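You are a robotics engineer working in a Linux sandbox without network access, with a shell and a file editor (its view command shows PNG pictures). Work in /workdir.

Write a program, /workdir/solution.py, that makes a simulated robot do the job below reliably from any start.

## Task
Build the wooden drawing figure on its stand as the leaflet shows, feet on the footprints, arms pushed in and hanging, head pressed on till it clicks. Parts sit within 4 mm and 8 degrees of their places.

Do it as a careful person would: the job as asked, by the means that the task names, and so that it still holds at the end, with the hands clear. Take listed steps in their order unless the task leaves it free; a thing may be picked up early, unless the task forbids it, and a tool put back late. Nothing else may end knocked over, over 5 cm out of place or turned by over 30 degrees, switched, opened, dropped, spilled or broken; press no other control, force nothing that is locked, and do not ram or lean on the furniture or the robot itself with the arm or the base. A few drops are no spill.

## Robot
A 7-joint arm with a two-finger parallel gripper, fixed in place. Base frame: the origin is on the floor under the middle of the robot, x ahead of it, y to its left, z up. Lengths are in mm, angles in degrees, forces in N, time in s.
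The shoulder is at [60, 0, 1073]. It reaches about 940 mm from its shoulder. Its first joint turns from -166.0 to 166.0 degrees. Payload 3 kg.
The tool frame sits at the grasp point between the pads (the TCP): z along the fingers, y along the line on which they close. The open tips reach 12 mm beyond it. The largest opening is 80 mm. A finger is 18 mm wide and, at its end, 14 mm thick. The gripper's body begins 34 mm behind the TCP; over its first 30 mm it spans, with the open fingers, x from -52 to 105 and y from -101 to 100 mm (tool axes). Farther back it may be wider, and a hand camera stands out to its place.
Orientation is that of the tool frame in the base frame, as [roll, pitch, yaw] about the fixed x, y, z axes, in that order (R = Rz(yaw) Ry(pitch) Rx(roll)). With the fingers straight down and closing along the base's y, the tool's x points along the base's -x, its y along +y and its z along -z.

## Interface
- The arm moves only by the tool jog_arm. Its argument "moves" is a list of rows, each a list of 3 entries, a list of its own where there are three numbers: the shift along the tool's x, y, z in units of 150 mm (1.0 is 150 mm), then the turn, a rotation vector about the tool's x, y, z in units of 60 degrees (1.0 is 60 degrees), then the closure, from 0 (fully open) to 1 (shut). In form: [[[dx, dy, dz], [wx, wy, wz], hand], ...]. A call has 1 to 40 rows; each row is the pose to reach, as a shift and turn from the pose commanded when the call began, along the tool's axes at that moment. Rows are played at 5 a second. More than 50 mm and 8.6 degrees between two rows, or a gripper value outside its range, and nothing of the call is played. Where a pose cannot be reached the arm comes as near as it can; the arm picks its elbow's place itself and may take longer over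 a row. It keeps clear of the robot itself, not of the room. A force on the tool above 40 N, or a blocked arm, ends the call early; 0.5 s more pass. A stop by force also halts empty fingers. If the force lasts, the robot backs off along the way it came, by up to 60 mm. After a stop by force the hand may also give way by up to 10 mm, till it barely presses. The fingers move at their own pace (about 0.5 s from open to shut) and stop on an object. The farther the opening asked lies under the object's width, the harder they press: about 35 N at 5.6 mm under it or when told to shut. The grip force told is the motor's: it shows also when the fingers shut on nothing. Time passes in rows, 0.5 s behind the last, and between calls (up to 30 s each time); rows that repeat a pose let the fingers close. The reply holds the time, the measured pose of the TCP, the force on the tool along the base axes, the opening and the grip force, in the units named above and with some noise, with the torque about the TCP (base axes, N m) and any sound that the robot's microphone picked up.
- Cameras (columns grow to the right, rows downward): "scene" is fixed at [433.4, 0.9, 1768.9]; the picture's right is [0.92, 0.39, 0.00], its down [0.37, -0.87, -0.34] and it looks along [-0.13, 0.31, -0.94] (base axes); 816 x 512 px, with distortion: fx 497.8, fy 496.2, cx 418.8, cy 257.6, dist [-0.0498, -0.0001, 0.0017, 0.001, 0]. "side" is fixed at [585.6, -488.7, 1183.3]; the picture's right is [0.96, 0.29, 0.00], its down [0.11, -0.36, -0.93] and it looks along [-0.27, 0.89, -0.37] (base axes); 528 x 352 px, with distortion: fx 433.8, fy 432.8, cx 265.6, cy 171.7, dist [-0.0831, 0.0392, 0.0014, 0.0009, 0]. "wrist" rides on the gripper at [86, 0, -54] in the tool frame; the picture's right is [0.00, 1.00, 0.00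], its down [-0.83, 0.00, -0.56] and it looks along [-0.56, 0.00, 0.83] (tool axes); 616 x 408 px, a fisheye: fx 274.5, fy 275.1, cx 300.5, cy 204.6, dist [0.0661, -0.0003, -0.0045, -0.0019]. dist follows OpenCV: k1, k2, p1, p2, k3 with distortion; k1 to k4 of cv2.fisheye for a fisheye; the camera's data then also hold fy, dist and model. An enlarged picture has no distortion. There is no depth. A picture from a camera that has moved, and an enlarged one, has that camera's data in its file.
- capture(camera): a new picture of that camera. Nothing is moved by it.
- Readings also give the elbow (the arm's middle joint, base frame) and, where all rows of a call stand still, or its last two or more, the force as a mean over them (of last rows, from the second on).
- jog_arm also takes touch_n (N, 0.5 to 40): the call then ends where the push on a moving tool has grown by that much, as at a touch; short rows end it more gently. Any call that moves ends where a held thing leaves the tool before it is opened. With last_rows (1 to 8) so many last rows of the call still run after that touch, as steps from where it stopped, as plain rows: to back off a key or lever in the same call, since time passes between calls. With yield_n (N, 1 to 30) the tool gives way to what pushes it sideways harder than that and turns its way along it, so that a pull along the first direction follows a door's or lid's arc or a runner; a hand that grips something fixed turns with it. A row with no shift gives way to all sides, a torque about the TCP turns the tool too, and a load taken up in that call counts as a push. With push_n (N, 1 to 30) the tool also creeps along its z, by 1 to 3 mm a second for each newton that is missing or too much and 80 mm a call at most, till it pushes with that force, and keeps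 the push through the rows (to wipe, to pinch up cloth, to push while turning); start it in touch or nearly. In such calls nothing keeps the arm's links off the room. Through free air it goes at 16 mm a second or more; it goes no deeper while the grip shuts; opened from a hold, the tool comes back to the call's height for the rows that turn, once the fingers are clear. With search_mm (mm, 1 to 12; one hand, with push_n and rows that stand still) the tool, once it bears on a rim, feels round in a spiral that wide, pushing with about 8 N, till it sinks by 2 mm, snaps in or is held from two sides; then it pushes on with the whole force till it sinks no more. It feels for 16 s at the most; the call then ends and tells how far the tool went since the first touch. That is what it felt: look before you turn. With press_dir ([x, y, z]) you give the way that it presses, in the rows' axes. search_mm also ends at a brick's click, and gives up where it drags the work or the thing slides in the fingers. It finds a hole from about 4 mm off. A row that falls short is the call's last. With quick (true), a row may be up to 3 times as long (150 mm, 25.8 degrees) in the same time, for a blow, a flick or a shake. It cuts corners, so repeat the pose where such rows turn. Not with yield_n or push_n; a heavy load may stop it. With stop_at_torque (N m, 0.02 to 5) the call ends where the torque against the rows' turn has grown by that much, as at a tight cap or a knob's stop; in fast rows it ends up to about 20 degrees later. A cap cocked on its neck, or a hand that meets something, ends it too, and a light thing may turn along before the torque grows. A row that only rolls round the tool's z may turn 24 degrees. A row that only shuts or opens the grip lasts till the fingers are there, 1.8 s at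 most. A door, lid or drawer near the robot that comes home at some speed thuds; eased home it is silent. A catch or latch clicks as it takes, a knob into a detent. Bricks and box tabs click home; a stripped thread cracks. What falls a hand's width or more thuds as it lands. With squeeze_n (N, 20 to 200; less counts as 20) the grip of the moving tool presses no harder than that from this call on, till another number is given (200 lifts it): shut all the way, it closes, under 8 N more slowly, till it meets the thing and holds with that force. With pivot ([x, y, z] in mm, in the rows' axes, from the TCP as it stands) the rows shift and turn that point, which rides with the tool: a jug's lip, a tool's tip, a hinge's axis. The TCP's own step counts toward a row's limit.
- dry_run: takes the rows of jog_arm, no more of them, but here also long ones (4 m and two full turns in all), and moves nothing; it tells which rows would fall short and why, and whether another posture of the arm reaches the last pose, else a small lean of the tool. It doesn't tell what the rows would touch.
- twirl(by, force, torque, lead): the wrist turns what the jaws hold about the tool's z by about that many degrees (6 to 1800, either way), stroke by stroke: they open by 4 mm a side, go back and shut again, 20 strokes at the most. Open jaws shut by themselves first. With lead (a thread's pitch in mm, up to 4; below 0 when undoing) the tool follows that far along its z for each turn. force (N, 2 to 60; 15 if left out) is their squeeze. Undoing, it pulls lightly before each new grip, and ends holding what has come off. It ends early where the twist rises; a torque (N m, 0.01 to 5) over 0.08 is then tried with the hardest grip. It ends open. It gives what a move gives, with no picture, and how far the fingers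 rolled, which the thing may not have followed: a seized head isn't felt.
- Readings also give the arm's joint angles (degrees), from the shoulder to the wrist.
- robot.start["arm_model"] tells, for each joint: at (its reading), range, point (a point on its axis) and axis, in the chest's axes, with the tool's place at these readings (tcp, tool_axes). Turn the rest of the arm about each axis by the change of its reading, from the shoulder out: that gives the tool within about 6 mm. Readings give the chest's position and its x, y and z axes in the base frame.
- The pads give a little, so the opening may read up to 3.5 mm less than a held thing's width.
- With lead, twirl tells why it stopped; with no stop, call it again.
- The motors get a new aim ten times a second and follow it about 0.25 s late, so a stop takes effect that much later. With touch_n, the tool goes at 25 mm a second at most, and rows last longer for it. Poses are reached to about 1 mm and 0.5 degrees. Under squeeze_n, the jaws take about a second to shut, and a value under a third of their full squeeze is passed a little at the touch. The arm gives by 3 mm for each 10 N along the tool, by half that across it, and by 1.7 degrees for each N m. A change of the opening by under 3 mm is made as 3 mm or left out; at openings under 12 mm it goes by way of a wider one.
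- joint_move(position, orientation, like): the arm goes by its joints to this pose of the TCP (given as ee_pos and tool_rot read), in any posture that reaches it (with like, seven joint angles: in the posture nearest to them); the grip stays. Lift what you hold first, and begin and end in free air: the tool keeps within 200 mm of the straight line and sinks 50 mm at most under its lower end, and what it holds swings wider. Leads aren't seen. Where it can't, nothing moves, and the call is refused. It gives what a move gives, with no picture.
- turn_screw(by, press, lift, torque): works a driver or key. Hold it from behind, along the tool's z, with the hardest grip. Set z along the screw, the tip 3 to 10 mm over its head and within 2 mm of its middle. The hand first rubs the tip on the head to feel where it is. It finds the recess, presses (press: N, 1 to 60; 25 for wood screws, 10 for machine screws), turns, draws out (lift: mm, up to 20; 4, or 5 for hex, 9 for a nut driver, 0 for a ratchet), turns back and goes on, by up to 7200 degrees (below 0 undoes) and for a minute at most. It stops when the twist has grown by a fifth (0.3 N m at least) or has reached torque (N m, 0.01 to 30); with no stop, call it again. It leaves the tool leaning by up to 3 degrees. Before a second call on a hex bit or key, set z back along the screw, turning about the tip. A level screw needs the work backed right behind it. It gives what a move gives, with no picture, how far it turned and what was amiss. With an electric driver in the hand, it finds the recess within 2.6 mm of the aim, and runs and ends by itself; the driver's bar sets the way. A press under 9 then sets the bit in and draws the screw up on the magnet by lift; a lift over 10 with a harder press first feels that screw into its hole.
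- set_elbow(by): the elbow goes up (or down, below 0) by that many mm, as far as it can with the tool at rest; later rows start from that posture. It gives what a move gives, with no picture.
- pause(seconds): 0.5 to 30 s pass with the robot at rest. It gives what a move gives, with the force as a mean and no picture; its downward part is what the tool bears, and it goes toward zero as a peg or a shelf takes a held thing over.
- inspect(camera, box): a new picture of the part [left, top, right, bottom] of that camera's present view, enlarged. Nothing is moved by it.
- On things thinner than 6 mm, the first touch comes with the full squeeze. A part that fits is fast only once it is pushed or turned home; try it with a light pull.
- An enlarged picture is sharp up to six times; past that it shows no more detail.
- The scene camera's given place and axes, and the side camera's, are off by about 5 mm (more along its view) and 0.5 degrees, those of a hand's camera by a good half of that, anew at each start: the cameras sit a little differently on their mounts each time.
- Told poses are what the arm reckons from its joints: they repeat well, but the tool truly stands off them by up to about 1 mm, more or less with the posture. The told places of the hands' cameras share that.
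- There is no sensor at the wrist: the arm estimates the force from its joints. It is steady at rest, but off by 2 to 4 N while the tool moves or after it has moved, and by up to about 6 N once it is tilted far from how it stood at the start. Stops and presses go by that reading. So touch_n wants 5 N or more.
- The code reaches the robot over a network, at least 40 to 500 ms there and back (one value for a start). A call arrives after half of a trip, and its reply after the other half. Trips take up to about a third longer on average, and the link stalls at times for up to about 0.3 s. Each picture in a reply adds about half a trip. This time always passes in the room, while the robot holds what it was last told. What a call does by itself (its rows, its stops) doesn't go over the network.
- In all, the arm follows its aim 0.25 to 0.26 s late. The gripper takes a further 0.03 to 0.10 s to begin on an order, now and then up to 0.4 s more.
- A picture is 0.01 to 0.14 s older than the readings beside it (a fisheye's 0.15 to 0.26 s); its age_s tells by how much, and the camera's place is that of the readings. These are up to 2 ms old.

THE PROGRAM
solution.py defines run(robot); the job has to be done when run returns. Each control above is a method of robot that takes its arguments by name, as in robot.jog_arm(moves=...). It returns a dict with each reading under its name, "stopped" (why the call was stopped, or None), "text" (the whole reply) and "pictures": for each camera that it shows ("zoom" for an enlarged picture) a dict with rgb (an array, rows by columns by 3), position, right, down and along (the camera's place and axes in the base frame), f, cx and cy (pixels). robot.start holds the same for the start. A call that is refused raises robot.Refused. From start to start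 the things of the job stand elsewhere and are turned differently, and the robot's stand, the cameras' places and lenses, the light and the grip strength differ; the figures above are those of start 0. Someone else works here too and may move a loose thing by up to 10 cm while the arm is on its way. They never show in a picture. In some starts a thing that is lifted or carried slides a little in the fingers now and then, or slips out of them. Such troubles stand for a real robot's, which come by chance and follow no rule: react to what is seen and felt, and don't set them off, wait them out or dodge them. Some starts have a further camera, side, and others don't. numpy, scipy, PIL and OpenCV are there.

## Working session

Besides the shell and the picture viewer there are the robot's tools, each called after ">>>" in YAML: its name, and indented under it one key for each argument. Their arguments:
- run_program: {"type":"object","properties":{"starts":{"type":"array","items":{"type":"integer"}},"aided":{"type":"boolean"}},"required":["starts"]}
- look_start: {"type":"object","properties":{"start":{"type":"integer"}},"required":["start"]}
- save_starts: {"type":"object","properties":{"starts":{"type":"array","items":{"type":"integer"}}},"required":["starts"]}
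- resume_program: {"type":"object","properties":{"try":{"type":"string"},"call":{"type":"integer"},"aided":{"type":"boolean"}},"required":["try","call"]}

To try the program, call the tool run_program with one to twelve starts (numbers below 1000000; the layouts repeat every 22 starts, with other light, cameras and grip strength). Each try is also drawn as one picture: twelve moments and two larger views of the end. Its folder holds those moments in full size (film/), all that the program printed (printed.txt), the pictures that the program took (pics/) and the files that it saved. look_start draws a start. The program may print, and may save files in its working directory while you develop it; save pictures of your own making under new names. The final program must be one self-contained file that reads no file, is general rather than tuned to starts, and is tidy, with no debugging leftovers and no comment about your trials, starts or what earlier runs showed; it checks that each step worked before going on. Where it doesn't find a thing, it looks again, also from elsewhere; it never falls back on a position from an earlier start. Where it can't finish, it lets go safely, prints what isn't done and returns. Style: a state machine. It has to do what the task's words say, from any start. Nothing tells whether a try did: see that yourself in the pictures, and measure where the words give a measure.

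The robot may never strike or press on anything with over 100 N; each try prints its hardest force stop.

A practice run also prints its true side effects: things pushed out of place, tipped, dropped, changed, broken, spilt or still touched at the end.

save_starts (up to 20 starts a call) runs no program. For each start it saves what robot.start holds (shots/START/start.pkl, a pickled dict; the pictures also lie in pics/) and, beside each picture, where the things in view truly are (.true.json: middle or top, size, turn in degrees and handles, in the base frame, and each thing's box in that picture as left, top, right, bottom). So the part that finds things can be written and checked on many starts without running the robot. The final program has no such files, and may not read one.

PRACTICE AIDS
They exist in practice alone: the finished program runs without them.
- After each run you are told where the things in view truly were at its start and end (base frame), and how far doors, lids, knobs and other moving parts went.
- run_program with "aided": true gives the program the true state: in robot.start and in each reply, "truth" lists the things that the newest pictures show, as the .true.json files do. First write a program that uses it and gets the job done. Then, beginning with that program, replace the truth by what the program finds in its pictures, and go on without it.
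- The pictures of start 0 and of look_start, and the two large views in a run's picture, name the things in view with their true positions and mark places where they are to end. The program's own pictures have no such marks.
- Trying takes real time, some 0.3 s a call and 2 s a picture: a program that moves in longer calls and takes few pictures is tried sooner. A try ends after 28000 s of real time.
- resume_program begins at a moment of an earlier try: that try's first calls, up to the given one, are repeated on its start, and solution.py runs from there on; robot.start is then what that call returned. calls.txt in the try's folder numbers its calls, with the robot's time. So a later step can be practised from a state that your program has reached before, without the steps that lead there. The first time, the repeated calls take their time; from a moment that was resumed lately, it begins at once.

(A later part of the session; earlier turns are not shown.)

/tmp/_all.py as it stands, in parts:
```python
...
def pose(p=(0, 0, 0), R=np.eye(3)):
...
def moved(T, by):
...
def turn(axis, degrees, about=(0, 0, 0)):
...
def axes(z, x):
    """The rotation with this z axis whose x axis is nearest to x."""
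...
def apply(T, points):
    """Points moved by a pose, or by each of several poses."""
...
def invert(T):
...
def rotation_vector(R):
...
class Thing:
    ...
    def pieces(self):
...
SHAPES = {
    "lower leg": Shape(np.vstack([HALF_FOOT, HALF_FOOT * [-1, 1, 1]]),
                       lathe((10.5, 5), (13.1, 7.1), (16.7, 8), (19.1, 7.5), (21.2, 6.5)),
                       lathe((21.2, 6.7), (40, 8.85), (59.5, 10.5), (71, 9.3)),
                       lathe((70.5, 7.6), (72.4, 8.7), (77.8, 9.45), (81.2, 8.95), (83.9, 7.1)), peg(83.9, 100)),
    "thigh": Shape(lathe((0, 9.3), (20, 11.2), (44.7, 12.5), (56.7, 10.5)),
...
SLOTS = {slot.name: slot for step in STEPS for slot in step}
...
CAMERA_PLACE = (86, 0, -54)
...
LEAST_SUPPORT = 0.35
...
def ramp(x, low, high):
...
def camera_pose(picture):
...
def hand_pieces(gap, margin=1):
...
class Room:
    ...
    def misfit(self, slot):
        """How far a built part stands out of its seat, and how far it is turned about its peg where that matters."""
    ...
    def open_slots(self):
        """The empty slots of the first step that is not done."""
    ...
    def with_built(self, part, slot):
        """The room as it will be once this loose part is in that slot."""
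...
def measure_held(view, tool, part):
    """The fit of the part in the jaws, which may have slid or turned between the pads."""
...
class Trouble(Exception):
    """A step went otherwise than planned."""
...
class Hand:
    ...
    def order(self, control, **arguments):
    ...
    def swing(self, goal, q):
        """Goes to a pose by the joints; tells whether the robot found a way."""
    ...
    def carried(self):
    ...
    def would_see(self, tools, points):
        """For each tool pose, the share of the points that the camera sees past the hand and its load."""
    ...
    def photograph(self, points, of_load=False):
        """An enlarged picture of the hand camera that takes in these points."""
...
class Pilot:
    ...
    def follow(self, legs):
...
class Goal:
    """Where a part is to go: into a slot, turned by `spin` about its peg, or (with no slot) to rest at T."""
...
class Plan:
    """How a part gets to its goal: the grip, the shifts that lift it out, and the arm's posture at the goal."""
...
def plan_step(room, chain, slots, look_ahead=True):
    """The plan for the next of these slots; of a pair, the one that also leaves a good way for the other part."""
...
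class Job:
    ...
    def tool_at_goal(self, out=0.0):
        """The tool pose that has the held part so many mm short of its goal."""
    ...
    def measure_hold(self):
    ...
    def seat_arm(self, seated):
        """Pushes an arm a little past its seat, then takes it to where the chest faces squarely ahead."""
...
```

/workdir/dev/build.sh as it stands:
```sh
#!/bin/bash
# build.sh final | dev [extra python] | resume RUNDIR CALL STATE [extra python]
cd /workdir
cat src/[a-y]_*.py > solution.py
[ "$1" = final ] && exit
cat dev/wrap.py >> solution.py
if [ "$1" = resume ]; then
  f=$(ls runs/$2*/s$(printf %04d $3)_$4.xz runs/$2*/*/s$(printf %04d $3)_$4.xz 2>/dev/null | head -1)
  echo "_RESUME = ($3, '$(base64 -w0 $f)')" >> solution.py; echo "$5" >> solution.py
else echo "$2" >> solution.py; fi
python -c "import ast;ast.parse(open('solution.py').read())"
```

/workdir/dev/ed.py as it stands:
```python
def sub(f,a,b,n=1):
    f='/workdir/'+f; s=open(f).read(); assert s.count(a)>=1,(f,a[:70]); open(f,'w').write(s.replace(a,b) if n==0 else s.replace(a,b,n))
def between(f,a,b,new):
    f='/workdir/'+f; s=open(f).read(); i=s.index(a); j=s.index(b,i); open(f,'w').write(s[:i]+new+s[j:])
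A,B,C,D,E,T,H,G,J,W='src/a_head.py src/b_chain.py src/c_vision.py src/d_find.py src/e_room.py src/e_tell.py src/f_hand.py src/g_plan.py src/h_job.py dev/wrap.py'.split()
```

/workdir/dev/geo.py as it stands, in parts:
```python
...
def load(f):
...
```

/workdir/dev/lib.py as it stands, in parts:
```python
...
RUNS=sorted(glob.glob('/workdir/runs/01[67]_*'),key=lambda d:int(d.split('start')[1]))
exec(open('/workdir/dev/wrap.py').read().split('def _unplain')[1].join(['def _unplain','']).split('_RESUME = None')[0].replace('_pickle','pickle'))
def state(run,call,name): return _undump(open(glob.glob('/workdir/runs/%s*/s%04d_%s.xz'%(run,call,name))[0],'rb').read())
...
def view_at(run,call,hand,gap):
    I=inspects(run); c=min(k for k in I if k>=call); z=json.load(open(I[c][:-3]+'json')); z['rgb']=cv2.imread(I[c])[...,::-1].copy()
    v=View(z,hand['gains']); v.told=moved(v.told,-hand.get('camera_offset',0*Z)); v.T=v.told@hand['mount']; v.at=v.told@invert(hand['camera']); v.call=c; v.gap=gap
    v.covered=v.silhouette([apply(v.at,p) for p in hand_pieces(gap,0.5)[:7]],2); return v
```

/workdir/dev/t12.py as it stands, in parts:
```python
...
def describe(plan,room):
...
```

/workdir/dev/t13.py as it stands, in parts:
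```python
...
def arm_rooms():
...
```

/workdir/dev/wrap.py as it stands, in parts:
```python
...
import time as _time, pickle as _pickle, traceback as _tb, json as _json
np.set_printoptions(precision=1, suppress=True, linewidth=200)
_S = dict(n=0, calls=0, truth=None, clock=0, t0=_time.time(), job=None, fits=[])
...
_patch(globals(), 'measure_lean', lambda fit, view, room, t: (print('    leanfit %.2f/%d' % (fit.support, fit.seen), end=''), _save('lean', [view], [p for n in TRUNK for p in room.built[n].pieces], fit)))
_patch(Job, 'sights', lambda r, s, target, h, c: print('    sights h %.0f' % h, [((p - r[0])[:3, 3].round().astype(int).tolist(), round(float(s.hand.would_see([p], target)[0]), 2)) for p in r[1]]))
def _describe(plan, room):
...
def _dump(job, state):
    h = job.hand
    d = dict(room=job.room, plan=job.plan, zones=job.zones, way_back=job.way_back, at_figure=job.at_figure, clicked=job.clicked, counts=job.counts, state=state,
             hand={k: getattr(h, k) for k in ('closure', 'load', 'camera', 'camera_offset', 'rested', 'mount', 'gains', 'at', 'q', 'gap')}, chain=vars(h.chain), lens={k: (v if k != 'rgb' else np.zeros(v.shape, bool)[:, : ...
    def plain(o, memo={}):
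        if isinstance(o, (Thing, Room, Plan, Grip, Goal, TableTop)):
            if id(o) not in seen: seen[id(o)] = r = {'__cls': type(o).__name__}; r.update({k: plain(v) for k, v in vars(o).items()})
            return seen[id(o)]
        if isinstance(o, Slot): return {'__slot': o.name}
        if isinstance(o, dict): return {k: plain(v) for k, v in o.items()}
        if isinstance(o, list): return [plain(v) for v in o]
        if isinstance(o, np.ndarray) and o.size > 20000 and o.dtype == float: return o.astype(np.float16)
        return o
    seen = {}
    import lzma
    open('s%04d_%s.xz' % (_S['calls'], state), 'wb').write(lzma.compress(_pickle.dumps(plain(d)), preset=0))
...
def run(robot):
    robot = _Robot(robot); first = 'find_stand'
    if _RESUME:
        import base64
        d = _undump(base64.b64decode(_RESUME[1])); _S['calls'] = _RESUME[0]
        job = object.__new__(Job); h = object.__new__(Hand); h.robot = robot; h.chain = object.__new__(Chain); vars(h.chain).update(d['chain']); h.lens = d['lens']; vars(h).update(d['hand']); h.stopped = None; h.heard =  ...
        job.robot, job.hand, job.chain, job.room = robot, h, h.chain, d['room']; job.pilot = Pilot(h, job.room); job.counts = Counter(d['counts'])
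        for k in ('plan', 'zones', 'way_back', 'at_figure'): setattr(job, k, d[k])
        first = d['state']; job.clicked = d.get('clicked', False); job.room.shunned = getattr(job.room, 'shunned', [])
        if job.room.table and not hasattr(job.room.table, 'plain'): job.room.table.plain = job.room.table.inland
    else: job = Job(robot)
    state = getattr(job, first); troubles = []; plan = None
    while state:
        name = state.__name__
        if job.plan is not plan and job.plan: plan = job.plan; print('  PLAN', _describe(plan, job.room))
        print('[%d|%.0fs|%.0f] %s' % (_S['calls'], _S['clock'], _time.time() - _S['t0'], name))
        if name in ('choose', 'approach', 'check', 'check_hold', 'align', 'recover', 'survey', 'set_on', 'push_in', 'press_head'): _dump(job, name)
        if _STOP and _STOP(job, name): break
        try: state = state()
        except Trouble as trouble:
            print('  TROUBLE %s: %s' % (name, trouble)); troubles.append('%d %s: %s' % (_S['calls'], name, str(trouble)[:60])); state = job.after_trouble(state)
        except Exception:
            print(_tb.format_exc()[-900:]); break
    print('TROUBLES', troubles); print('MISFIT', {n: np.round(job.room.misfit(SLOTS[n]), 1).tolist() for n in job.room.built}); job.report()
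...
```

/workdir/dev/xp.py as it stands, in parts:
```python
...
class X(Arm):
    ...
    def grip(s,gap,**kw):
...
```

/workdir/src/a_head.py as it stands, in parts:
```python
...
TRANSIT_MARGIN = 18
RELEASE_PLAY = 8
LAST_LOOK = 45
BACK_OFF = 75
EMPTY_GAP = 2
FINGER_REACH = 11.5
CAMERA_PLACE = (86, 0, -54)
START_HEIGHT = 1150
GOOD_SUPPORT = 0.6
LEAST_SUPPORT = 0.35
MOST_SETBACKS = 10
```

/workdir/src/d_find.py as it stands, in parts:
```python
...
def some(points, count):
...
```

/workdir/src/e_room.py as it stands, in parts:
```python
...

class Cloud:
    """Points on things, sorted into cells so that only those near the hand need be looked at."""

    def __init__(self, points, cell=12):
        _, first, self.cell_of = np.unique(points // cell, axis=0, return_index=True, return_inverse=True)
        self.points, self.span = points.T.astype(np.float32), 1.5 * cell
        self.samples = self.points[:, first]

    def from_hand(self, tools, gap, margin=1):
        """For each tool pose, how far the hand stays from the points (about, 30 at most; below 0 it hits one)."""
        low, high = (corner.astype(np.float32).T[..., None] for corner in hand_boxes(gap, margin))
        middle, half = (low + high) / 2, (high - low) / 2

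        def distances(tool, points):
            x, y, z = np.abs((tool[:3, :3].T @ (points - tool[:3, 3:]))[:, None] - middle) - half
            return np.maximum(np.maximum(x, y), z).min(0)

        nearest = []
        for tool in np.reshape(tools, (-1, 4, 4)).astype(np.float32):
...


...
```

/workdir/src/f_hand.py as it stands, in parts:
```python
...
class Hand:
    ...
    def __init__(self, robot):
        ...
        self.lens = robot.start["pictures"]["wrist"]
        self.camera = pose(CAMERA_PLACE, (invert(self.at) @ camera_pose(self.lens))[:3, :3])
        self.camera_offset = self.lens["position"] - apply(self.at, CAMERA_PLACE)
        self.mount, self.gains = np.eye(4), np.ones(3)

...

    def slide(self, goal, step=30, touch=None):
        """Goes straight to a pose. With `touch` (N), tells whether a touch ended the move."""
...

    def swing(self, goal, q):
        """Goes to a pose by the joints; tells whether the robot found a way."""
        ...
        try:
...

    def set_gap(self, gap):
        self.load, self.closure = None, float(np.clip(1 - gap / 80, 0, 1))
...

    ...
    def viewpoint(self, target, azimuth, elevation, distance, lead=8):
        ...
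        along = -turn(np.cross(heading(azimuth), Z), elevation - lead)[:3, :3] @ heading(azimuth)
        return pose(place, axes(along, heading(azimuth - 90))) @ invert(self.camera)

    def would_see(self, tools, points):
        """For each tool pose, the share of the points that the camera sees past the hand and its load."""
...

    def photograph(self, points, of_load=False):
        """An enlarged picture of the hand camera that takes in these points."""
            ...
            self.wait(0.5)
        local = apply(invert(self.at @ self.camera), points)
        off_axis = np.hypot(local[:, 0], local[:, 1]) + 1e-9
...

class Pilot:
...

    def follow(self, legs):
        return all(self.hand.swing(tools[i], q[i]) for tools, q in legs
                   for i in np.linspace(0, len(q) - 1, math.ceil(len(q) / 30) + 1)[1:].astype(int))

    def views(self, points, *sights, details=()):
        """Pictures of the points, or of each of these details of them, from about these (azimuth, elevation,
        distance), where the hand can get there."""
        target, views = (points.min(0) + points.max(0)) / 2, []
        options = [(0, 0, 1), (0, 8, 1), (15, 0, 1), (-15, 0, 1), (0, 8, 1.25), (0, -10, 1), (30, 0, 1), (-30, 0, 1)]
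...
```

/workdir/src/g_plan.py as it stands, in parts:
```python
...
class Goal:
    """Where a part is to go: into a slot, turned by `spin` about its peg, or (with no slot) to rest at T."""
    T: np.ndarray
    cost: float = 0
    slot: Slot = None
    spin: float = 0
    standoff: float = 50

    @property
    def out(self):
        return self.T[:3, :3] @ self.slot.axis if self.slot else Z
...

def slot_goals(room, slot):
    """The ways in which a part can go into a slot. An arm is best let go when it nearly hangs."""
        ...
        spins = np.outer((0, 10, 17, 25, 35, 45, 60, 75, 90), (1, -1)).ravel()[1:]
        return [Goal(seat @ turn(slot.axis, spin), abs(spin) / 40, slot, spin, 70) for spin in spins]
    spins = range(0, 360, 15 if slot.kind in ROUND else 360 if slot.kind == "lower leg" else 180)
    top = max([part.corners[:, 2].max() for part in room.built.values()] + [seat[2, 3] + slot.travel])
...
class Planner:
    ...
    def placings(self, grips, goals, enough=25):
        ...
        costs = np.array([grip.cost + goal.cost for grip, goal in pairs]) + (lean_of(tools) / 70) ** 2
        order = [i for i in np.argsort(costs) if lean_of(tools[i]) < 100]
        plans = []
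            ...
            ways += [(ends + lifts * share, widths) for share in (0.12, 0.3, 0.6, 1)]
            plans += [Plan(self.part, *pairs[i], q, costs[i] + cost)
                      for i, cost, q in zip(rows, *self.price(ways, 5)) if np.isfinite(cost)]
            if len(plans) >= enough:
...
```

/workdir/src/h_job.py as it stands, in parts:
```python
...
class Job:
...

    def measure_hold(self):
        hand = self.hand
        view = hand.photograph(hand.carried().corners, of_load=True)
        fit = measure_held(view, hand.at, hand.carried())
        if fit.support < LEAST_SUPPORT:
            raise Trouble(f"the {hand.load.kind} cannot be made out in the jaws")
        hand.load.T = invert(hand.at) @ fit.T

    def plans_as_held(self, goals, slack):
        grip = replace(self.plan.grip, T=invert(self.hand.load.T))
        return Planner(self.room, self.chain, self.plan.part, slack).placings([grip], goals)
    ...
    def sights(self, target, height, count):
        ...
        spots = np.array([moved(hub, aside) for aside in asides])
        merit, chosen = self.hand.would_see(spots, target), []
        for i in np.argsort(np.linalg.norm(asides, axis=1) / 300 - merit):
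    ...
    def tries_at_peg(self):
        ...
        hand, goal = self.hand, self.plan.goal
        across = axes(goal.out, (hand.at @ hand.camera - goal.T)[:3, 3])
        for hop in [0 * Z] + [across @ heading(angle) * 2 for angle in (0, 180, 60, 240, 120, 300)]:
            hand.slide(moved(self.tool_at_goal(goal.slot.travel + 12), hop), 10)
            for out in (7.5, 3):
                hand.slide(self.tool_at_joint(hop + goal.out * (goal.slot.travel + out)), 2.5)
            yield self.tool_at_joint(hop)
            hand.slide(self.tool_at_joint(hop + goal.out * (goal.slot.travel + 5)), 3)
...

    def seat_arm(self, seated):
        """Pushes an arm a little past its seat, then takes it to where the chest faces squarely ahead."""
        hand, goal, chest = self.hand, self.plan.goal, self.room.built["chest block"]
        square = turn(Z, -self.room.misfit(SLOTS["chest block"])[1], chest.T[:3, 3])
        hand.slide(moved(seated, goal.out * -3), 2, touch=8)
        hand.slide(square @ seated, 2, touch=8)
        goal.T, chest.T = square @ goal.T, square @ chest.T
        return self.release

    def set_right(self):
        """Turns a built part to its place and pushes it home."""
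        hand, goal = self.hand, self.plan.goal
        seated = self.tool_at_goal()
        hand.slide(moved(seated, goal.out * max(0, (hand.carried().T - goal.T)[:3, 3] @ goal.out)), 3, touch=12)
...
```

```bash
cd /workdir/dev; cat > /tmp/e1.py <<'EOF'
import sys; sys.path.insert(0,'/workdir/dev')
from ed import *
sub(A,'CAMERA_PLACE = (86, 0, -54)\n','CAMERA = pose((86, 0, -54), axes((-0.5624, 0, 0.8269), Y))\n')
sub(A,'MOST_SETBACKS = 10\n','MOST_SETBACKS = 10\nAWKWARD_PLAN = 5.5\n')
sub(H,'''        self.camera = pose(CAMERA_PLACE, (invert(self.at) @ camera_pose(self.lens))[:3, :3])
        self.camera_offset = self.lens["position"] - apply(self.at, CAMERA_PLACE)
''','''        self.camera_offset = self.lens["position"] - (self.at @ CAMERA)[:3, 3]
''')
sub(H,'invert(self.camera)\n\n    def would_see','invert(CAMERA)\n\n    def would_see')
between(H,'    def would_see','    def photograph','')
sub(H,'invert(self.at @ self.camera), points','invert(self.at @ CAMERA), points')
between(H,'    def slide(self','    def swing','''    def trace(self, tools, touch=None):
        """Goes through these poses in short steps. With `touch` (N), tells whether a touch ended the move."""
        changes = [invert(self.at) @ tool for tool in tools]
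        rows = [[list(T[:3, 3] / 150), list(rotation_vector(T[:3, :3]) / 60), self.closure] for T in changes]
        self.order(self.robot.jog_arm, moves=rows, **({"touch_n": touch} if touch else {}))
        return bool(self.stopped)

    def slide(self, goal, step=30, touch=None):
        """Goes straight to a pose."""
        change = invert(self.at) @ goal
        way, twist = change[:3, 3], rotation_vector(change[:3, :3])
        count = int(np.clip(max(np.linalg.norm(way) / step, np.linalg.norm(twist) / 5) + 1, 1, 40))
        return self.trace([self.at @ moved(turn(twist, i / count), way * i / count) for i in range(1, count + 1)], touch)

''')
between(H,'    def swing','    def set_gap','''    def swing(self, tools, q):
        """Goes to the last of these poses by the joints, else through all of them; tells whether it got there."""
        goal = tools[-1]
        angles = Rotation.from_matrix(goal[:3, :3]).as_euler("xyz", degrees=True)
        try:
            self.order(self.robot.joint_move, position=list(goal[:3, 3]), orientation=list(angles), like=list(q))
        except Refusal:
            self.trace(tools)
        return np.abs(self.at - goal)[:3].max(0) @ [30, 30, 30, 1] < 6 and np.abs(self.q - q).max() < 30

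''')
between(H,'    def follow','    def views','''    def follow(self, legs):
        for tools, q in legs:
            for rows in np.array_split(np.arange(1, len(q)), math.ceil(len(q) / 30)):
                if not self.hand.swing(tools[rows], q[rows[-1]]):
                    return False
        return True

''')
sub(E,'class Cloud:','''def share_in_sight(tools, points, gap, load=()):
    """For each tool pose, the share of the points that the hand camera sees past the hand and the load's pieces."""
    local = apply(np.linalg.inv(tools @ CAMERA), points)
    rays, flat = local / np.linalg.norm(local, axis=-1, keepdims=True), local[..., :2] / np.maximum(local[..., 2:], 5)
    seen = (np.abs(rays[..., 0]) < 0.75) & (np.abs(rays[..., 1]) < 0.6) & (rays[..., 2] > 0.5)
    for block in [*hand_pieces(gap, 0.5)[:7], *load]:
        cone = apply(invert(CAMERA), block)
        sides = ConvexHull(cone[:, :2] / np.maximum(cone[:, 2:], 5)).equations
        seen &= (flat @ sides[:, :2].T + sides[:, 2]).max(-1) > 0.02
    return seen.mean(1)


class Cloud:''')
sub(J,'self.hand.would_see(spots, target), []','share_in_sight(spots, target, self.hand.gap, self.hand.load.pieces), []')
sub(J,'hand.at @ hand.camera - goal.T','hand.at @ CAMERA - goal.T')
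sub(G,'''    """Where a part is to go: into a slot, turned by `spin` about its peg, or (with no slot) to rest at T."""''',
'''    """Where a part is to go: into a slot, turned by `spin` about its peg, or (with no slot) to rest at T.

    `watched` are groups of points that the hand camera should have in sight there.
    """''')
sub(G,'''    standoff: float = 50

''','''    standoff: float = 50
    watched: tuple = ()

''')
sub(G,'''        return [Goal(seat @ turn(slot.axis, spin), abs(spin) / 40, slot, spin, 70) for spin in spins]
''','''        watched = apply(seat, np.vstack(SHAPES["arm"].pieces[:2])[::13]), some(room.built["chest block"].skin, 40)
        return [Goal(seat @ turn(slot.axis, spin), abs(spin) / 40, slot, spin, 70, watched) for spin in spins]
''')
sub(G,'''            plans += [Plan(self.part, *pairs[i], q, costs[i] + cost)
''','''            plans += [Plan(self.part, *pairs[i], q, costs[i] + cost + blindness(*pairs[i]))
''')
sub(G,'def slot_goals','''def blindness(grip, goal):
    """The cost of what the hand camera would not see of a goal's watched points."""
    tool = (goal.T @ grip.T)[None]
    return sum(4 * ramp(share_in_sight(tool, points, grip.width)[0], 0.8, 0.3) for points in goal.watched)


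def slot_goals''')
sub(W,"round(float(s.hand.would_see([p], target)[0]), 2)","round(float(share_in_sight(p[None], target, s.hand.gap, s.hand.load.pieces)[0]), 2)")
sub(W,"'load', 'camera', ","'load', ")
EOF
python /tmp/e1.py; sed -i "s/invert(hand\['camera'\])/invert(CAMERA)/" lib.py; grep -n "def some" -A4 ../src/d_find.py; cat > t14.py <<'EOF'
from t13 import *
for n,(room,chain) in arm_rooms().items():
    print('==',n)
    for k in range(2):
        slots=room.open_slots(); t=time.time(); p=plan_step(room,chain,slots)
        if not p: print('   none'); break
        tool=(p.goal.T@p.grip.T)[None]
        print('   ',describe(p,room)[:118],'ballx %.0f'%invert(p.grip.T)[0,3],[round(share_in_sight(tool,w,p.grip.width)[0],2) for w in p.goal.watched],'t %.1f'%(time.time()-t))
        room=room.with_built(p.part,p.goal.slot)
EOF
python t14.py 2>&1 | sed 's/np.float64//g' | cut -c1-175
```

```text
60:def some(points, count):
61-    return points[np.random.default_rng(0).permutation(len(points))[:count]]
62-
63-
64-def find_stand(views, table_height, centre, radius):
== 1
    right arm       tilt  87 cost  7.29 | tcp z -27.3 lean  70 open 17/33 | pick lean 17 | place lean 22 from  159 cam up  ballx 28 [(0.75), (1.0)] t 4.8
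    left arm        tilt  88 cost  3.21 | tcp z -90.7 lean 110 open 12/28 | pick lean 22 | place lean 55 from  -63 cam up  ballx 83 [(0.89), (0.98)] t 0.8
== 4
    right arm       tilt  88 cost  3.81 | tcp z -43.0 lean  80 open 16/32 | pick lean  8 | place lean 39 from  123 cam up  ballx 43 [(1.0), (1.0)] t 10.4
    left arm        tilt  91 cost  2.01 | tcp z -43.0 lean  80 open 16/32 | pick lean 11 | place lean 47 from  -65 cam up  ballx 43 [(1.0), (1.0)] t 1.4
== 7
    left arm        tilt  87 cost  9.20 | tcp z -67.0 lean 100 open 14/30 | pick lean 13 | place lean 21 from  -30 cam up  ballx 65 [(1.0), (1.0)] t 11.3
    right arm       tilt  87 cost  6.52 | tcp z -91.5 lean 130 open 12/28 | pick lean 43 | place lean 80 from   41 cam up  ballx 67 [(1.0), (0.57)] t 1.3
== 8
    left arm        tilt  89 cost  8.83 | tcp z -44.0 lean  90 open 16/32 | pick lean  1 | place lean 48 from  -63 cam dow ballx -44 [(0.66), (0.38)] t 17.0
    right arm       tilt  89 cost  2.27 | tcp z -65.0 lean  80 open 14/30 | pick lean  9 | place lean 14 from  161 cam up  ballx 65 [(1.0), (0.95)] t 4.0
== 9
    right arm       tilt  89 cost 22.56 | tcp z -41.3 lean  70 open 16/32 | pick lean 19 | place lean 27 from  116 cam up  ballx 41 [(0.84), (1.0)] t 1.9
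   none
== 10
    right arm       tilt  89 cost  4.16 | tcp z -76.0 lean  90 open 14/30 | pick lean  1 | place lean 32 from  114 cam up  ballx 76 [(1.0), (1.0)] t 13.0
    left arm        tilt  88 cost  2.21 | tcp z -52.3 lean  70 open 14/30 | pick lean 18 | place lean 46 from  -74 cam up  ballx 52 [(0.95), (0.95)] t 2.2
== 12
    left arm        tilt  90 cost 22.32 | tcp z -77.0 lean 100 open 14/30 | pick lean 10 | place lean 44 from  -64 cam up  ballx 75 [(1.0), (1.0)] t 4.5
   none
== 15
    right arm       tilt  91 cost  3.99 | tcp z -67.0 lean 100 open 14/30 | pick lean  9 | place lean 27 from  115 cam up  ballx 65 [(1.0), (1.0)] t 9.5
    left arm        tilt  95 cost  1.89 | tcp z -43.0 lean  80 open 16/32 | pick lean 15 | place lean 37 from  -66 cam up  ballx 43 [(1.0), (1.0)] t 1.2
== r0
    left arm        tilt  90 cost  3.59 | tcp z -43.0 lean  80 open 16/32 | pick lean 10 | place lean 38 from  -64 cam up  ballx 43 [(1.0), (1.0)] t 6.7
    right arm       tilt  88 cost  1.71 | tcp z -65.0 lean  80 open 14/30 | pick lean  8 | place lean 56 from  107 cam up  ballx 65 [(1.0), (0.95)] t 1.2
== r1
    right arm       tilt  88 cost  7.58 | tcp z -27.3 lean  70 open 17/33 | pick lean 18 | place lean 29 from  127 cam up  ballx 28 [(0.75), (0.98)] t 6.5
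    left arm        tilt  90 cost  3.28 | tcp z -70.0 lean 120 open 14/30 | pick lean 30 | place lean 46 from  -79 cam up  ballx 57 [(1.0), (1.0)] t 1.2
== r2
    right arm       tilt  90 cost 21.75 | tcp z -43.0 lean  80 open 16/32 | pick lean 10 | place lean 61 from  133 cam up  ballx 43 [(1.0), (1.0)] t 6.3
   none
```

```bash
cd /workdir/dev; cat > /tmp/e2.py <<'EOF'
import sys; sys.path.insert(0,'/workdir/dev')
from ed import *
sub(A,'AWKWARD_PLAN = 5.5\n','')
between(G,'def blindness','def slot_goals','''def blindness(grips, goal):
    """For each grip, the cost of what the hand camera would not see of the goal's watched points."""
    tools, gap = goal.T @ np.array([grip.T for grip in grips]), np.mean([grip.width for grip in grips])
    return sum((4 * ramp(share_in_sight(tools, points, gap), 0.8, 0.3) for points in goal.watched), np.zeros(len(grips)))


''')
sub(G,' + cost + blindness(*pairs[i]))',' + cost)')
sub(G,'''        order = [i for i in np.argsort(costs)''','''        costs += np.transpose([blindness(grips, goal) for goal in goals]).ravel()
        order = [i for i in np.argsort(costs)''')
sub(G,'''    return sum((4 * ramp(share_in_sight(tools, points, gap), 0.8, 0.3) for points in goal.watched), np.zeros(len(grips)))
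''','''    shares = np.reshape([share_in_sight(tools, points, gap) for points in goal.watched], (-1, len(grips)))
    return 4 * ramp(shares, 0.8, 0.3).sum(0)
''')
# hold is measured again after a miss
sub(J,'''            hand.slide(moved(self.tool_at_goal(goal.slot.travel + 12), hop), 10)
''','''            hand.slide(moved(self.tool_at_goal(goal.slot.travel + 12), hop), 10)
            if hop.any() and self.measure_hold() > 2:
                raise Trouble(f"the {goal.slot.name} has slid in the jaws")
''')
sub(J,'''    def measure_hold(self):
        hand = self.hand
        view = hand.photograph(hand.carried().corners, of_load=True)
        fit = measure_held(view, hand.at, hand.carried())
        if fit.support < LEAST_SUPPORT:
            raise Trouble(f"the {hand.load.kind} cannot be made out in the jaws")
        hand.load.T = invert(hand.at) @ fit.T
''','''    def measure_hold(self):
        """Measures the part in the jaws, and tells how far it is from where it was thought to be."""
        hand = self.hand
        view, part = hand.photograph(hand.carried().corners, of_load=True), hand.carried()
        fit = measure_held(view, hand.at, part)
        if fit.support < LEAST_SUPPORT:
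            raise Trouble(f"the {part.kind} cannot be made out in the jaws")
        hand.load.T = invert(hand.at) @ fit.T
        return np.linalg.norm(hand.carried().corners - part.corners, axis=1).max()
''')
EOF
python /tmp/e2.py; python t14.py 2>&1 | sed 's/np.float64//g' | cut -c1-175 | grep -A2 "== [178]$"
```

```text
== 1
    right arm       tilt  87 cost  7.29 | tcp z -27.3 lean  70 open 17/33 | pick lean 17 | place lean 22 from  159 cam up  ballx 28 [(0.75), (1.0)] t 4.3
    left arm        tilt  88 cost  3.21 | tcp z -90.7 lean 110 open 12/28 | pick lean 22 | place lean 55 from  -63 cam up  ballx 83 [(0.89), (0.98)] t 0.6
--
== 7
    left arm        tilt  87 cost  9.20 | tcp z -67.0 lean 100 open 14/30 | pick lean 13 | place lean 21 from  -30 cam up  ballx 65 [(1.0), (1.0)] t 11.1
    right arm       tilt  87 cost  6.52 | tcp z -91.5 lean 130 open 12/28 | pick lean 43 | place lean 80 from   41 cam up  ballx 67 [(1.0), (0.57)] t 1.5
== 8
    left arm        tilt  89 cost  4.65 | tcp z -77.0 lean 100 open 14/30 | pick lean 11 | place lean 58 from  -67 cam up  ballx 75 [(1.0), (1.0)] t 14.2
    right arm       tilt  89 cost  2.27 | tcp z -65.0 lean  80 open 14/30 | pick lean  9 | place lean 14 from  161 cam up  ballx 65 [(1.0), (0.95)] t 2.5
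```

```bash
cd /workdir/dev; cat > /tmp/e3.py <<'EOF'
import sys; sys.path.insert(0,'/workdir/dev')
from ed import *
sub(J,'self.measure_hold() > 2:','self.measure_hold() > 3.5:')
between(J,'    def seat_arm','    def set_right','''    def seat_arm(self, seated):
        """Pushes an arm a little past its seat, and turns the chest by it till that faces squarely ahead."""
        hand, goal, chest = self.hand, self.plan.goal, self.room.built["chest block"]
        twist = self.room.misfit(SLOTS["chest block"])[1]
        square = turn(Z, -twist, chest.T[:3, 3])
        hand.slide(moved(seated, goal.out * -3), 2, touch=8)
        if abs(twist) > 2:
            hand.slide(turn(Z, -math.copysign(TWIST_PLAY, twist), chest.T[:3, 3]) @ square @ seated, 2, touch=8)
        hand.slide(square @ seated, 2, touch=8)
        goal.T, chest.T = square @ goal.T, square @ chest.T
        return self.release

''')
sub(A,'RELEASE_PLAY = 8\n','RELEASE_PLAY = 8\nTWIST_PLAY = 4\n')
# quieter development output
sub(W,"np.set_printoptions(precision=1,","""import builtins as _b
_LOG = open('log.txt', 'w')
def print(*a, **k):
    _b.print(*a, **k, file=_LOG, flush=True)
    if _LOUD or str(a[0]).startswith(('TROUBLES', 'MISFIT', 'Not done', 'The figure', 'Traceback', 'CRASH')): _b.print(*a, **k)
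_LOUD = False
np.set_printoptions(precision=1,""")
sub(W,"print(_tb.format_exc()[-900:])","print('CRASH', _tb.format_exc()[-900:])")
EOF
python /tmp/e3.py; cd ..; dev/build.sh resume 030_start1 710 choose "
_seq=[3,6,9,12]
def _STOP(job,name):
    global TWIST_PLAY
    if name=='choose':
        job.counts.clear()
        print('MISFIT',TWIST_PLAY,{n: np.round(job.room.misfit(SLOTS[n]), 1).tolist() for n in job.room.built if n not in ROUND})
        if not _seq or abs(job.room.misfit(SLOTS['chest block'])[1])<2.5 and len(_seq)<3: return True
        TWIST_PLAY=_seq.pop(0)
    if name=='carry': return True
"
```

```text
(no output)
```

>>> resume_program:
  try: "030_start1"
  call: 710

```text
start 1: the program ran to its end; ended at 1056 s after 52 calls; force stops 0; side effects: mk arm0 is still touched; picture: runs/031_start1/film.png
truly, at the start (base frame, mm): figure stand middle [395.0, 489.0, 761.0], turned -28.0 degrees; wooden lower leg middle [163.0, 815.0, 799.0], turned 68.0 degrees; wooden thigh middle [127.0, 629.0, 791.0], turned 129.0 degrees; wooden arm middle [711.0, 408.0, 756.0], turned 33.0 degrees; wooden lower leg middle [275.0, 776.0, 799.0], turned 6.0 degrees; wooden thigh middle [148.0, 740.0, 791.0], turned -123.0 degrees; wooden arm middle [687.0, 290.0, 756.0], turned -77.0 degrees; wooden hip block middle [547.0, 320.0, 784.0], turned 23.0 degrees; wooden waist ball middle [35.0, 779.0, 758.0], turned 157.0 degrees; wooden chest block middle [626.0, 138.0, 786.0], turned -71.0 degrees; wooden head middle [784.0, 294.0, 762.0], turned -95.0 degrees; leg parts board middle [175.0, 748.0, 749.0], turned -45.0 degrees
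truly, at the end (base frame, mm): figure stand middle [395.0, 489.0, 761.0], turned -28.0 degrees; wooden lower leg middle [374.0, 486.0, 812.0], turned -27.0 degrees; wooden thigh middle [410.0, 481.0, 888.0], turned -152.0 degrees; wooden arm middle [710.0, 448.0, 836.0], turned 33.0 degrees; wooden lower leg middle [404.0, 471.0, 812.0], turned -28.0 degrees; wooden thigh middle [380.0, 497.0, 888.0], turned -154.0 degrees; wooden arm middle [366.0, 504.0, 954.0], turned -30.0 degrees; wooden hip block middle [394.0, 489.0, 952.0], turned 154.0 degrees; wooden waist ball middle [395.0, 489.0, 960.0], turned 0.0 degrees; wooden chest block middle [394.0, 489.0, 1006.0], turned -29.0 degrees; wooden head middle [394.0, 489.0, 1057.0], turned -50.0 degrees; body parts board middle [637.0, 287.0, 820.0], turned -45.0 degrees; drawing figure leaflet middle [591.0, 732.0, 873.0], turned -44.0 degrees
MISFIT 4 {'left lower leg': [-1.5, -1.2], 'right lower leg': [-1.5, 0.2], 'right thigh': [0.8, 0.0], 'left thigh': [0.9, 0.0], 'hip block': [-0.2, 0.0], 'chest block': [0.6, -4.3], 'right arm': [-0.9, 0.5]}
MISFIT 3 {'left lower leg': [-1.5, -1.1], 'right lower leg': [-1.4, -0.0], 'right thigh': [0.7, 0.0], 'left thigh': [0.8, 0.0], 'hip block': [-0.1, 0.5], 'chest block': [0.6, -1.7], 'right arm': [0.2, 0.6]}
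TROUBLES []
MISFIT {'left lower leg': [-1.5, -1.1], 'right lower leg': [-1.4, -0.0], 'right thigh': [0.7, 0.0], 'left thigh': [0.8, 0.0], 'hip block': [-0.1, 0.5], 'waist ball': [-0.1, 0.0], 'chest block': [0.6, -1.7], 'head': [-0.3, 0.0], 'right arm': [0.2, 0.6]}
Not done: the left arm is not on the figure.
```

```bash
cd /workdir; dev/build.sh dev
```

```text
(no output)
```

>>> run_program:
  starts: [3,4,5,6,7,8]

```text
start 3: the program ran to its end; ended at 1494 s after 1085 calls; force stops 0; side effects: none; picture: runs/032_start3/film.png
truly, at the start (base frame, mm): figure stand middle [643.0, 126.0, 761.0], turned -94.0 degrees; wooden lower leg middle [698.0, 463.0, 799.0], turned -160.0 degrees; wooden thigh middle [521.0, 590.0, 791.0], turned -96.0 degrees; wooden arm middle [501.0, -211.0, 755.0], turned -160.0 degrees; wooden lower leg middle [655.0, 534.0, 799.0], turned -142.0 degrees; wooden thigh middle [582.0, 469.0, 791.0], turned 123.0 degrees; wooden arm middle [643.0, -164.0, 756.0], turned 147.0 degrees; wooden hip block middle [582.0, -179.0, 784.0], turned -99.0 degrees; wooden waist ball middle [523.0, 414.0, 758.0], turned 44.0 degrees; wooden chest block middle [668.0, -229.0, 786.0], turned -70.0 degrees; wooden head middle [735.0, -115.0, 762.0], turned 54.0 degrees; leg parts board middle [603.0, 505.0, 749.0], turned -90.0 degrees
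truly, at the end (base frame, mm): figure stand middle [643.0, 126.0, 761.0], turned -94.0 degrees; wooden lower leg middle [632.0, 144.0, 812.0], turned -94.0 degrees; wooden thigh middle [644.0, 143.0, 889.0], turned -117.0 degrees; wooden arm middle [625.0, -25.0, 755.0], turned -29.0 degrees; wooden lower leg middle [629.0, 110.0, 812.0], turned -94.0 degrees; wooden thigh middle [641.0, 109.0, 889.0], turned -1.0 degrees; wooden arm middle [643.0, -164.0, 756.0], turned 147.0 degrees; wooden hip block middle [581.0, -6.0, 766.0], turned 170.0 degrees; wooden waist ball middle [579.0, -14.0, 766.0], turned 171.0 degrees; wooden chest block middle [472.0, 333.0, 759.0], turned 113.0 degrees; wooden head middle [519.0, 353.0, 757.0], turned 117.0 degrees; body parts board middle [598.0, -109.0, 820.0], turned -90.0 degrees; drawing figure leaflet middle [891.0, 221.0, 873.0], turned -89.0 degrees
TROUBLES ['158 take: the part slipped out of the fingers', '196 carry: the part slipped out of the fingers', '393 take: the part slipped out of the fingers', '429 approach: the hip block is not where it was', '574 approach: something has been moved', '788 approach: something has been moved', '904 push_in: the figure cannot be watched from here', '924 find_figure: the stand is not in sight', '938 find_figure: the stand is not in sight', '952 find_figure: the stand is not in sight', '967 find_figure: the stand is not in sight', '981 find_figure: the stand is not in sight', '995 find_figure: the stand is not in sight', '1010 find_figure: the stand is not in sight', '1024 find_figure: the stand is not in sight', '1038 find_figure: the stand is not in sight', '1053 find_figure: the stand is not in sight', '1067 find_figure: the stand is not in sight', '1081 find_figure: the stand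 is not in sight']
MISFIT {'left lower leg': [-0.1, -0.0], 'right lower leg': [-0.1, -0.1], 'left thigh': [0.6, 0.0], 'right thigh': [0.4, 0.0], 'hip block': [-1.2, 0.7], 'waist ball': [-0.1, 0.0], 'chest block': [0.5, -0.1], 'head': [-0.3, 0.0]}
Not done: the right arm is not on the figure; the left arm is not on the figure.

start 4: the program ran to its end; ended at 1230 s after 948 calls; force stops 0; side effects: none; picture: runs/032_start4/film.png
truly, at the start (base frame, mm): figure stand middle [646.0, -39.0, 761.0], turned -87.0 degrees; wooden lower leg middle [570.0, 301.0, 799.0], turned -76.0 degrees; wooden thigh middle [680.0, 304.0, 791.0], turned -121.0 degrees; wooden arm middle [636.0, -389.0, 756.0], turned 36.0 degrees; wooden lower leg middle [531.0, 494.0, 750.0], turned 134.0 degrees; wooden thigh middle [640.0, 250.0, 791.0], turned -18.0 degrees; wooden arm middle [544.0, -292.0, 756.0], turned -49.0 degrees; wooden hip block middle [550.0, -366.0, 784.0], turned -159.0 degrees; wooden waist ball middle [728.0, 387.0, 758.0], turned 60.0 degrees; wooden chest block middle [757.0, -382.0, 786.0], turned 67.0 degrees; wooden head middle [725.0, -234.0, 762.0], turned 89.0 degrees; leg parts board middle [653.0, 305.0, 749.0], turned -90.0 degrees
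truly, at the end (base frame, mm): figure stand middle [646.0, -39.0, 761.0], turned -87.0 degrees; wooden lower leg middle [635.0, -56.0, 812.0], turned -87.0 degrees; wooden thigh middle [647.0, -56.0, 888.0], turned 74.0 degrees; wooden arm middle [648.0, -71.0, 954.0], turned 93.0 degrees; wooden lower leg middle [633.0, -22.0, 812.0], turned -87.0 degrees; wooden thigh middle [645.0, -22.0, 888.0], turned 77.0 degrees; wooden arm middle [645.0, -6.0, 954.0], turned -87.0 degrees; wooden hip block middle [646.0, -39.0, 952.0], turned 93.0 degrees; wooden waist ball middle [646.0, -39.0, 960.0], turned 0.0 degrees; wooden chest block middle [646.0, -39.0, 1006.0], turned 92.0 degrees; wooden head middle [646.0, -39.0, 1057.0], turned -85.0 degrees
TROUBLES ['456 approach: something has been moved', '730 approach: something has been moved', '804 push_in: the figure cannot be watched from here']
MISFIT {'left lower leg': [0.4, 0.3], 'right lower leg': [0.3, 0.3], 'right thigh': [0.4, 0.0], 'left thigh': [-0.1, 0.0], 'hip block': [-0.6, -0.7], 'waist ball': [-0.1, 0.0], 'chest block': [0.2, -0.6], 'head': [-0.4, 0.0], 'right arm': [1.1, 0.1], 'left arm': [0.2, 0.7]}
The figure is built.

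start 5: the program ran to its end; ended at 1190 s after 941 calls; force stops 0; side effects: none; picture: runs/032_start5/film.png
truly, at the start (base frame, mm): figure stand middle [506.0, -13.0, 761.0], turned -96.0 degrees; wooden lower leg middle [598.0, 330.0, 799.0], turned 84.0 degrees; wooden thigh middle [465.0, 308.0, 791.0], turned 96.0 degrees; wooden arm middle [474.0, -335.0, 756.0], turned 2.0 degrees; wooden lower leg middle [448.0, 552.0, 750.0], turned -109.0 degrees; wooden thigh middle [364.0, 377.0, 791.0], turned 71.0 degrees; wooden arm middle [612.0, -287.0, 756.0], turned 169.0 degrees; wooden hip block middle [579.0, -198.0, 784.0], turned 175.0 degrees; wooden waist ball middle [404.0, 261.0, 758.0], turned -108.0 degrees; wooden chest block middle [580.0, -369.0, 786.0], turned 48.0 degrees; wooden head middle [417.0, -294.0, 762.0], turned -74.0 degrees; leg parts board middle [503.0, 355.0, 749.0], turned -90.0 degrees; drawing figure leaflet middle [785.0, 36.0, 873.0], turned -89.0 degrees
truly, at the end (base frame, mm): figure stand middle [506.0, -13.0, 761.0], turned -96.0 degrees; wooden lower leg middle [496.0, 5.0, 812.0], turned -95.0 degrees; wooden thigh middle [504.0, -31.0, 888.0], turned -140.0 degrees; wooden arm middle [434.0, -159.0, 755.0], turned -30.0 degrees; wooden lower leg middle [492.0, -29.0, 812.0], turned -95.0 degrees; wooden thigh middle [508.0, 4.0, 888.0], turned -21.0 degrees; wooden arm middle [612.0, -287.0, 756.0], turned 169.0 degrees; wooden hip block middle [506.0, -13.0, 952.0], turned 84.0 degrees; wooden waist ball middle [506.0, -14.0, 960.0], turned -83.0 degrees; wooden chest block middle [506.0, -13.0, 1006.0], turned -96.0 degrees; wooden head middle [506.0, -13.0, 1057.0], turned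 -30.0 degrees; body parts board middle [498.0, -279.0, 820.0], turned -93.0 degrees; drawing figure leaflet middle [785.0, 36.0, 873.0], turned -89.0 degrees
TROUBLES ['165 carry: the part slipped out of the fingers', '361 approach: something has been moved', '562 approach: something has been moved', '727 push_in: the figure cannot be watched from here', '755 align: the chest block is not where it was', '772 find_figure: the stand is not in sight', '787 find_figure: the stand is not in sight', '802 find_figure: the stand is not in sight', '817 find_figure: the stand is not in sight', '832 find_figure: the stand is not in sight', '847 find_figure: the stand is not in sight', '862 find_figure: the stand is not in sight', '877 find_figure: the stand is not in sight', '892 find_figure: the stand is not in sight', '907 find_figure: the stand is not in sight', '922 find_figure: the stand is not in sight', '937 find_figure: the stand is not in sight']
MISFIT {'right lower leg': [0.5, 2.1], 'left lower leg': [0.5, 2.1], 'right thigh': [0.5, 0.0], 'left thigh': [-0.2, 0.0], 'hip block': [-1.2, -0.9], 'waist ball': [-0.0, 0.0], 'chest block': [-0.1, 0.7], 'head': [0.4, 0.0]}
Not done: the right arm is not on the figure; the left arm is not on the figure.

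start 6: the program ran to its end; ended at 978 s after 815 calls; force stops 0; side effects: none; picture: runs/032_start6/film.png
truly, at the start (base frame, mm): figure stand middle [410.0, 378.0, 761.0], turned -38.0 degrees; wooden lower leg middle [267.0, 687.0, 799.0], turned 117.0 degrees; wooden thigh middle [202.0, 662.0, 791.0], turned -61.0 degrees; wooden arm middle [698.0, 114.0, 754.0], turned -28.0 degrees; wooden lower leg middle [12.0, 575.0, 799.0], turned -3.0 degrees; wooden thigh middle [194.0, 721.0, 791.0], turned -31.0 degrees; wooden arm middle [661.0, 242.0, 752.0], turned 128.0 degrees; wooden hip block middle [463.0, 182.0, 784.0], turned -33.0 degrees; wooden waist ball middle [122.0, 730.0, 758.0], turned -98.0 degrees; wooden chest block middle [737.0, 196.0, 786.0], turned -21.0 degrees; wooden head middle [624.0, 114.0, 762.0], turned 159.0 degrees; body parts board middle [577.0, 191.0, 820.0], turned -48.0 degrees
truly, at the end (base frame, mm): figure stand middle [410.0, 378.0, 761.0], turned -38.0 degrees; wooden lower leg middle [415.0, 358.0, 812.0], turned -39.0 degrees; wooden thigh middle [423.0, 368.0, 888.0], turned 41.0 degrees; wooden arm middle [385.0, 400.0, 954.0], turned -40.0 degrees; wooden lower leg middle [389.0, 379.0, 812.0], turned -38.0 degrees; wooden thigh middle [396.0, 389.0, 888.0], turned -58.0 degrees; wooden arm middle [435.0, 358.0, 954.0], turned 140.0 degrees; wooden hip block middle [410.0, 378.0, 952.0], turned 141.0 degrees; wooden waist ball middle [410.0, 379.0, 960.0], turned 89.0 degrees; wooden chest block middle [410.0, 378.0, 1006.0], turned -40.0 degrees; wooden head middle [410.0, 378.0, 1057.0], turned -27.0 degrees; body parts board middle [577.0, 191.0, 820.0], turned -48.0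 degrees
TROUBLES ['435 approach: something has been moved']
MISFIT {'left lower leg': [0.3, 0.2], 'right lower leg': [0.2, 1.1], 'right thigh': [0.9, 0.0], 'left thigh': [0.2, 0.0], 'hip block': [-1.1, -1.0], 'waist ball': [-0.1, 0.0], 'chest block': [0.7, -1.1], 'head': [-0.5, 0.0], 'right arm': [1.0, 0.0], 'left arm': [0.1, 0.8]}
The figure is built.

start 7: the program ran to its end; ended at 942 s after 694 calls; force stops 0; side effects: none; picture: runs/032_start7/film.png
truly, at the start (base frame, mm): figure stand middle [278.0, 391.0, 761.0], turned -39.0 degrees; wooden lower leg middle [-27.0, 697.0, 799.0], turned 117.0 degrees; wooden thigh middle [69.0, 467.0, 791.0], turned -110.0 degrees; wooden arm middle [636.0, 144.0, 761.0], turned -170.0 degrees; wooden lower leg middle [65.0, 748.0, 799.0], turned -149.0 degrees; wooden thigh middle [178.0, 646.0, 791.0], turned 73.0 degrees; wooden arm middle [569.0, 201.0, 756.0], turned 139.0 degrees; wooden hip block middle [370.0, 190.0, 784.0], turned 1.0 degrees; wooden waist ball middle [114.0, 508.0, 758.0], turned 149.0 degrees; wooden chest block middle [615.0, 276.0, 786.0], turned 144.0 degrees; wooden head middle [540.0, 359.0, 762.0], turned 54.0 degrees; leg parts board middle [69.0, 642.0, 749.0], turned -45.0 degrees
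truly, at the end (base frame, mm): figure stand middle [278.0, 391.0, 761.0], turned -39.0 degrees; wooden lower leg middle [253.0, 566.0, 750.0], turned -73.0 degrees; wooden thigh middle [69.0, 467.0, 791.0], turned -110.0 degrees; wooden arm middle [636.0, 144.0, 761.0], turned -170.0 degrees; wooden lower leg middle [283.0, 372.0, 812.0], turned -40.0 degrees; wooden thigh middle [178.0, 646.0, 791.0], turned 73.0 degrees; wooden arm middle [569.0, 201.0, 756.0], turned 139.0 degrees; wooden hip block middle [370.0, 190.0, 784.0], turned 1.0 degrees; wooden waist ball middle [114.0, 508.0, 758.0], turned 149.0 degrees; wooden chest block middle [615.0, 276.0, 786.0], turned 144.0 degrees; wooden head middle [540.0, 359.0, 762.0], turned 54.0 degrees; drawing figure leaflet middle [520.0, 600.0, 873.0], turned -42.0 degrees
TROUBLES ['105 carry: the part slipped out of the fingers', '175 set_on: the right lower leg has slid in the jaws', '423 choose: the lower leg cannot be gripped where it is', '450 choose: the lower leg cannot be gripped where it is', '477 choose: the lower leg cannot be gripped where it is', '504 choose: the lower leg cannot be gripped where it is', '531 choose: the lower leg cannot be gripped where it is', '558 choose: the lower leg cannot be gripped where it is', '585 choose: the lower leg cannot be gripped where it is', '612 choose: the lower leg cannot be gripped where it is', '639 choose: the lower leg cannot be gripped where it is', '666 choose: the lower leg cannot be gripped where it is', '693 choose: the lower leg cannot be gripped where it is']
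MISFIT {'left lower leg': [-0.2, -0.6]}
Not done: the right lower leg is not on the figure; the right thigh is not on the figure; the left thigh is not on the figure; the hip block is not on the figure; the waist ball is not on the figure; the chest block is not on the figure; the head is not on the figure; the right arm is not on the figure; the left arm is not on the figure.

start 8: the program ran to its end; ended at 1494 s after 1084 calls; force stops 0; side effects: none; picture: runs/032_start8/film.png
truly, at the start (base frame, mm): figure stand middle [705.0, 91.0, 761.0], turned -92.0 degrees; wooden lower leg middle [784.0, 390.0, 799.0], turned -154.0 degrees; wooden thigh middle [665.0, 462.0, 791.0], turned 146.0 degrees; wooden arm middle [629.0, -278.0, 756.0], turned -107.0 degrees; wooden lower leg middle [601.0, 521.0, 799.0], turned 62.0 degrees; wooden thigh middle [772.0, 484.0, 791.0], turned 93.0 degrees; wooden arm middle [682.0, -87.0, 756.0], turned 66.0 degrees; wooden hip block middle [768.0, -203.0, 784.0], turned 68.0 degrees; wooden waist ball middle [588.0, 433.0, 758.0], turned 28.0 degrees; wooden chest block middle [739.0, -288.0, 786.0], turned -123.0 degrees; wooden head middle [688.0, -159.0, 762.0], turned 140.0 degrees
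truly, at the end (base frame, mm): figure stand middle [705.0, 91.0, 761.0], turned -92.0 degrees; wooden lower leg middle [693.0, 75.0, 812.0], turned -92.0 degrees; wooden thigh middle [705.0, 74.0, 888.0], turned 54.0 degrees; wooden arm middle [705.0, 59.0, 954.0], turned 88.0 degrees; wooden lower leg middle [694.0, 109.0, 812.0], turned -93.0 degrees; wooden thigh middle [706.0, 108.0, 888.0], turned -104.0 degrees; wooden arm middle [707.0, 124.0, 954.0], turned -91.0 degrees; wooden hip block middle [706.0, 91.0, 952.0], turned 88.0 degrees; wooden waist ball middle [706.0, 90.0, 960.0], turned -60.0 degrees; wooden chest block middle [706.0, 91.0, 1006.0], turned -92.0 degrees; wooden head middle [706.0, 91.0, 1057.0], turned -98.0 degrees; body parts board middle [703.0, -174.0, 820.0], turned -97.0 degrees
TROUBLES ['388 align: the right thigh is not where it was', '417 align: the left thigh is not where it was', '448 align: the right thigh is not where it was', '477 align: the left thigh is not where it was', "719 carry: there is no clear way to the part's place", "803 carry: there is no clear way to the part's place", "924 carry: there is no clear way to the part's place", "925 carry: there is no clear way to the part's place", "926 carry: there is no clear way to the part's place", "927 carry: there is no clear way to the part's place"]
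MISFIT {'right lower leg': [0.2, 0.2], 'left lower leg': [0.2, 0.4], 'right thigh': [-0.2, 0.0], 'left thigh': [0.1, 0.0], 'hip block': [-0.9, 0.8], 'waist ball': [0.9, 0.0], 'chest block': [0.7, 0.8], 'head': [-0.4, 0.0], 'left arm': [-0.8, 0.1], 'right arm': [1.6, -0.3]}
The figure is built.
```

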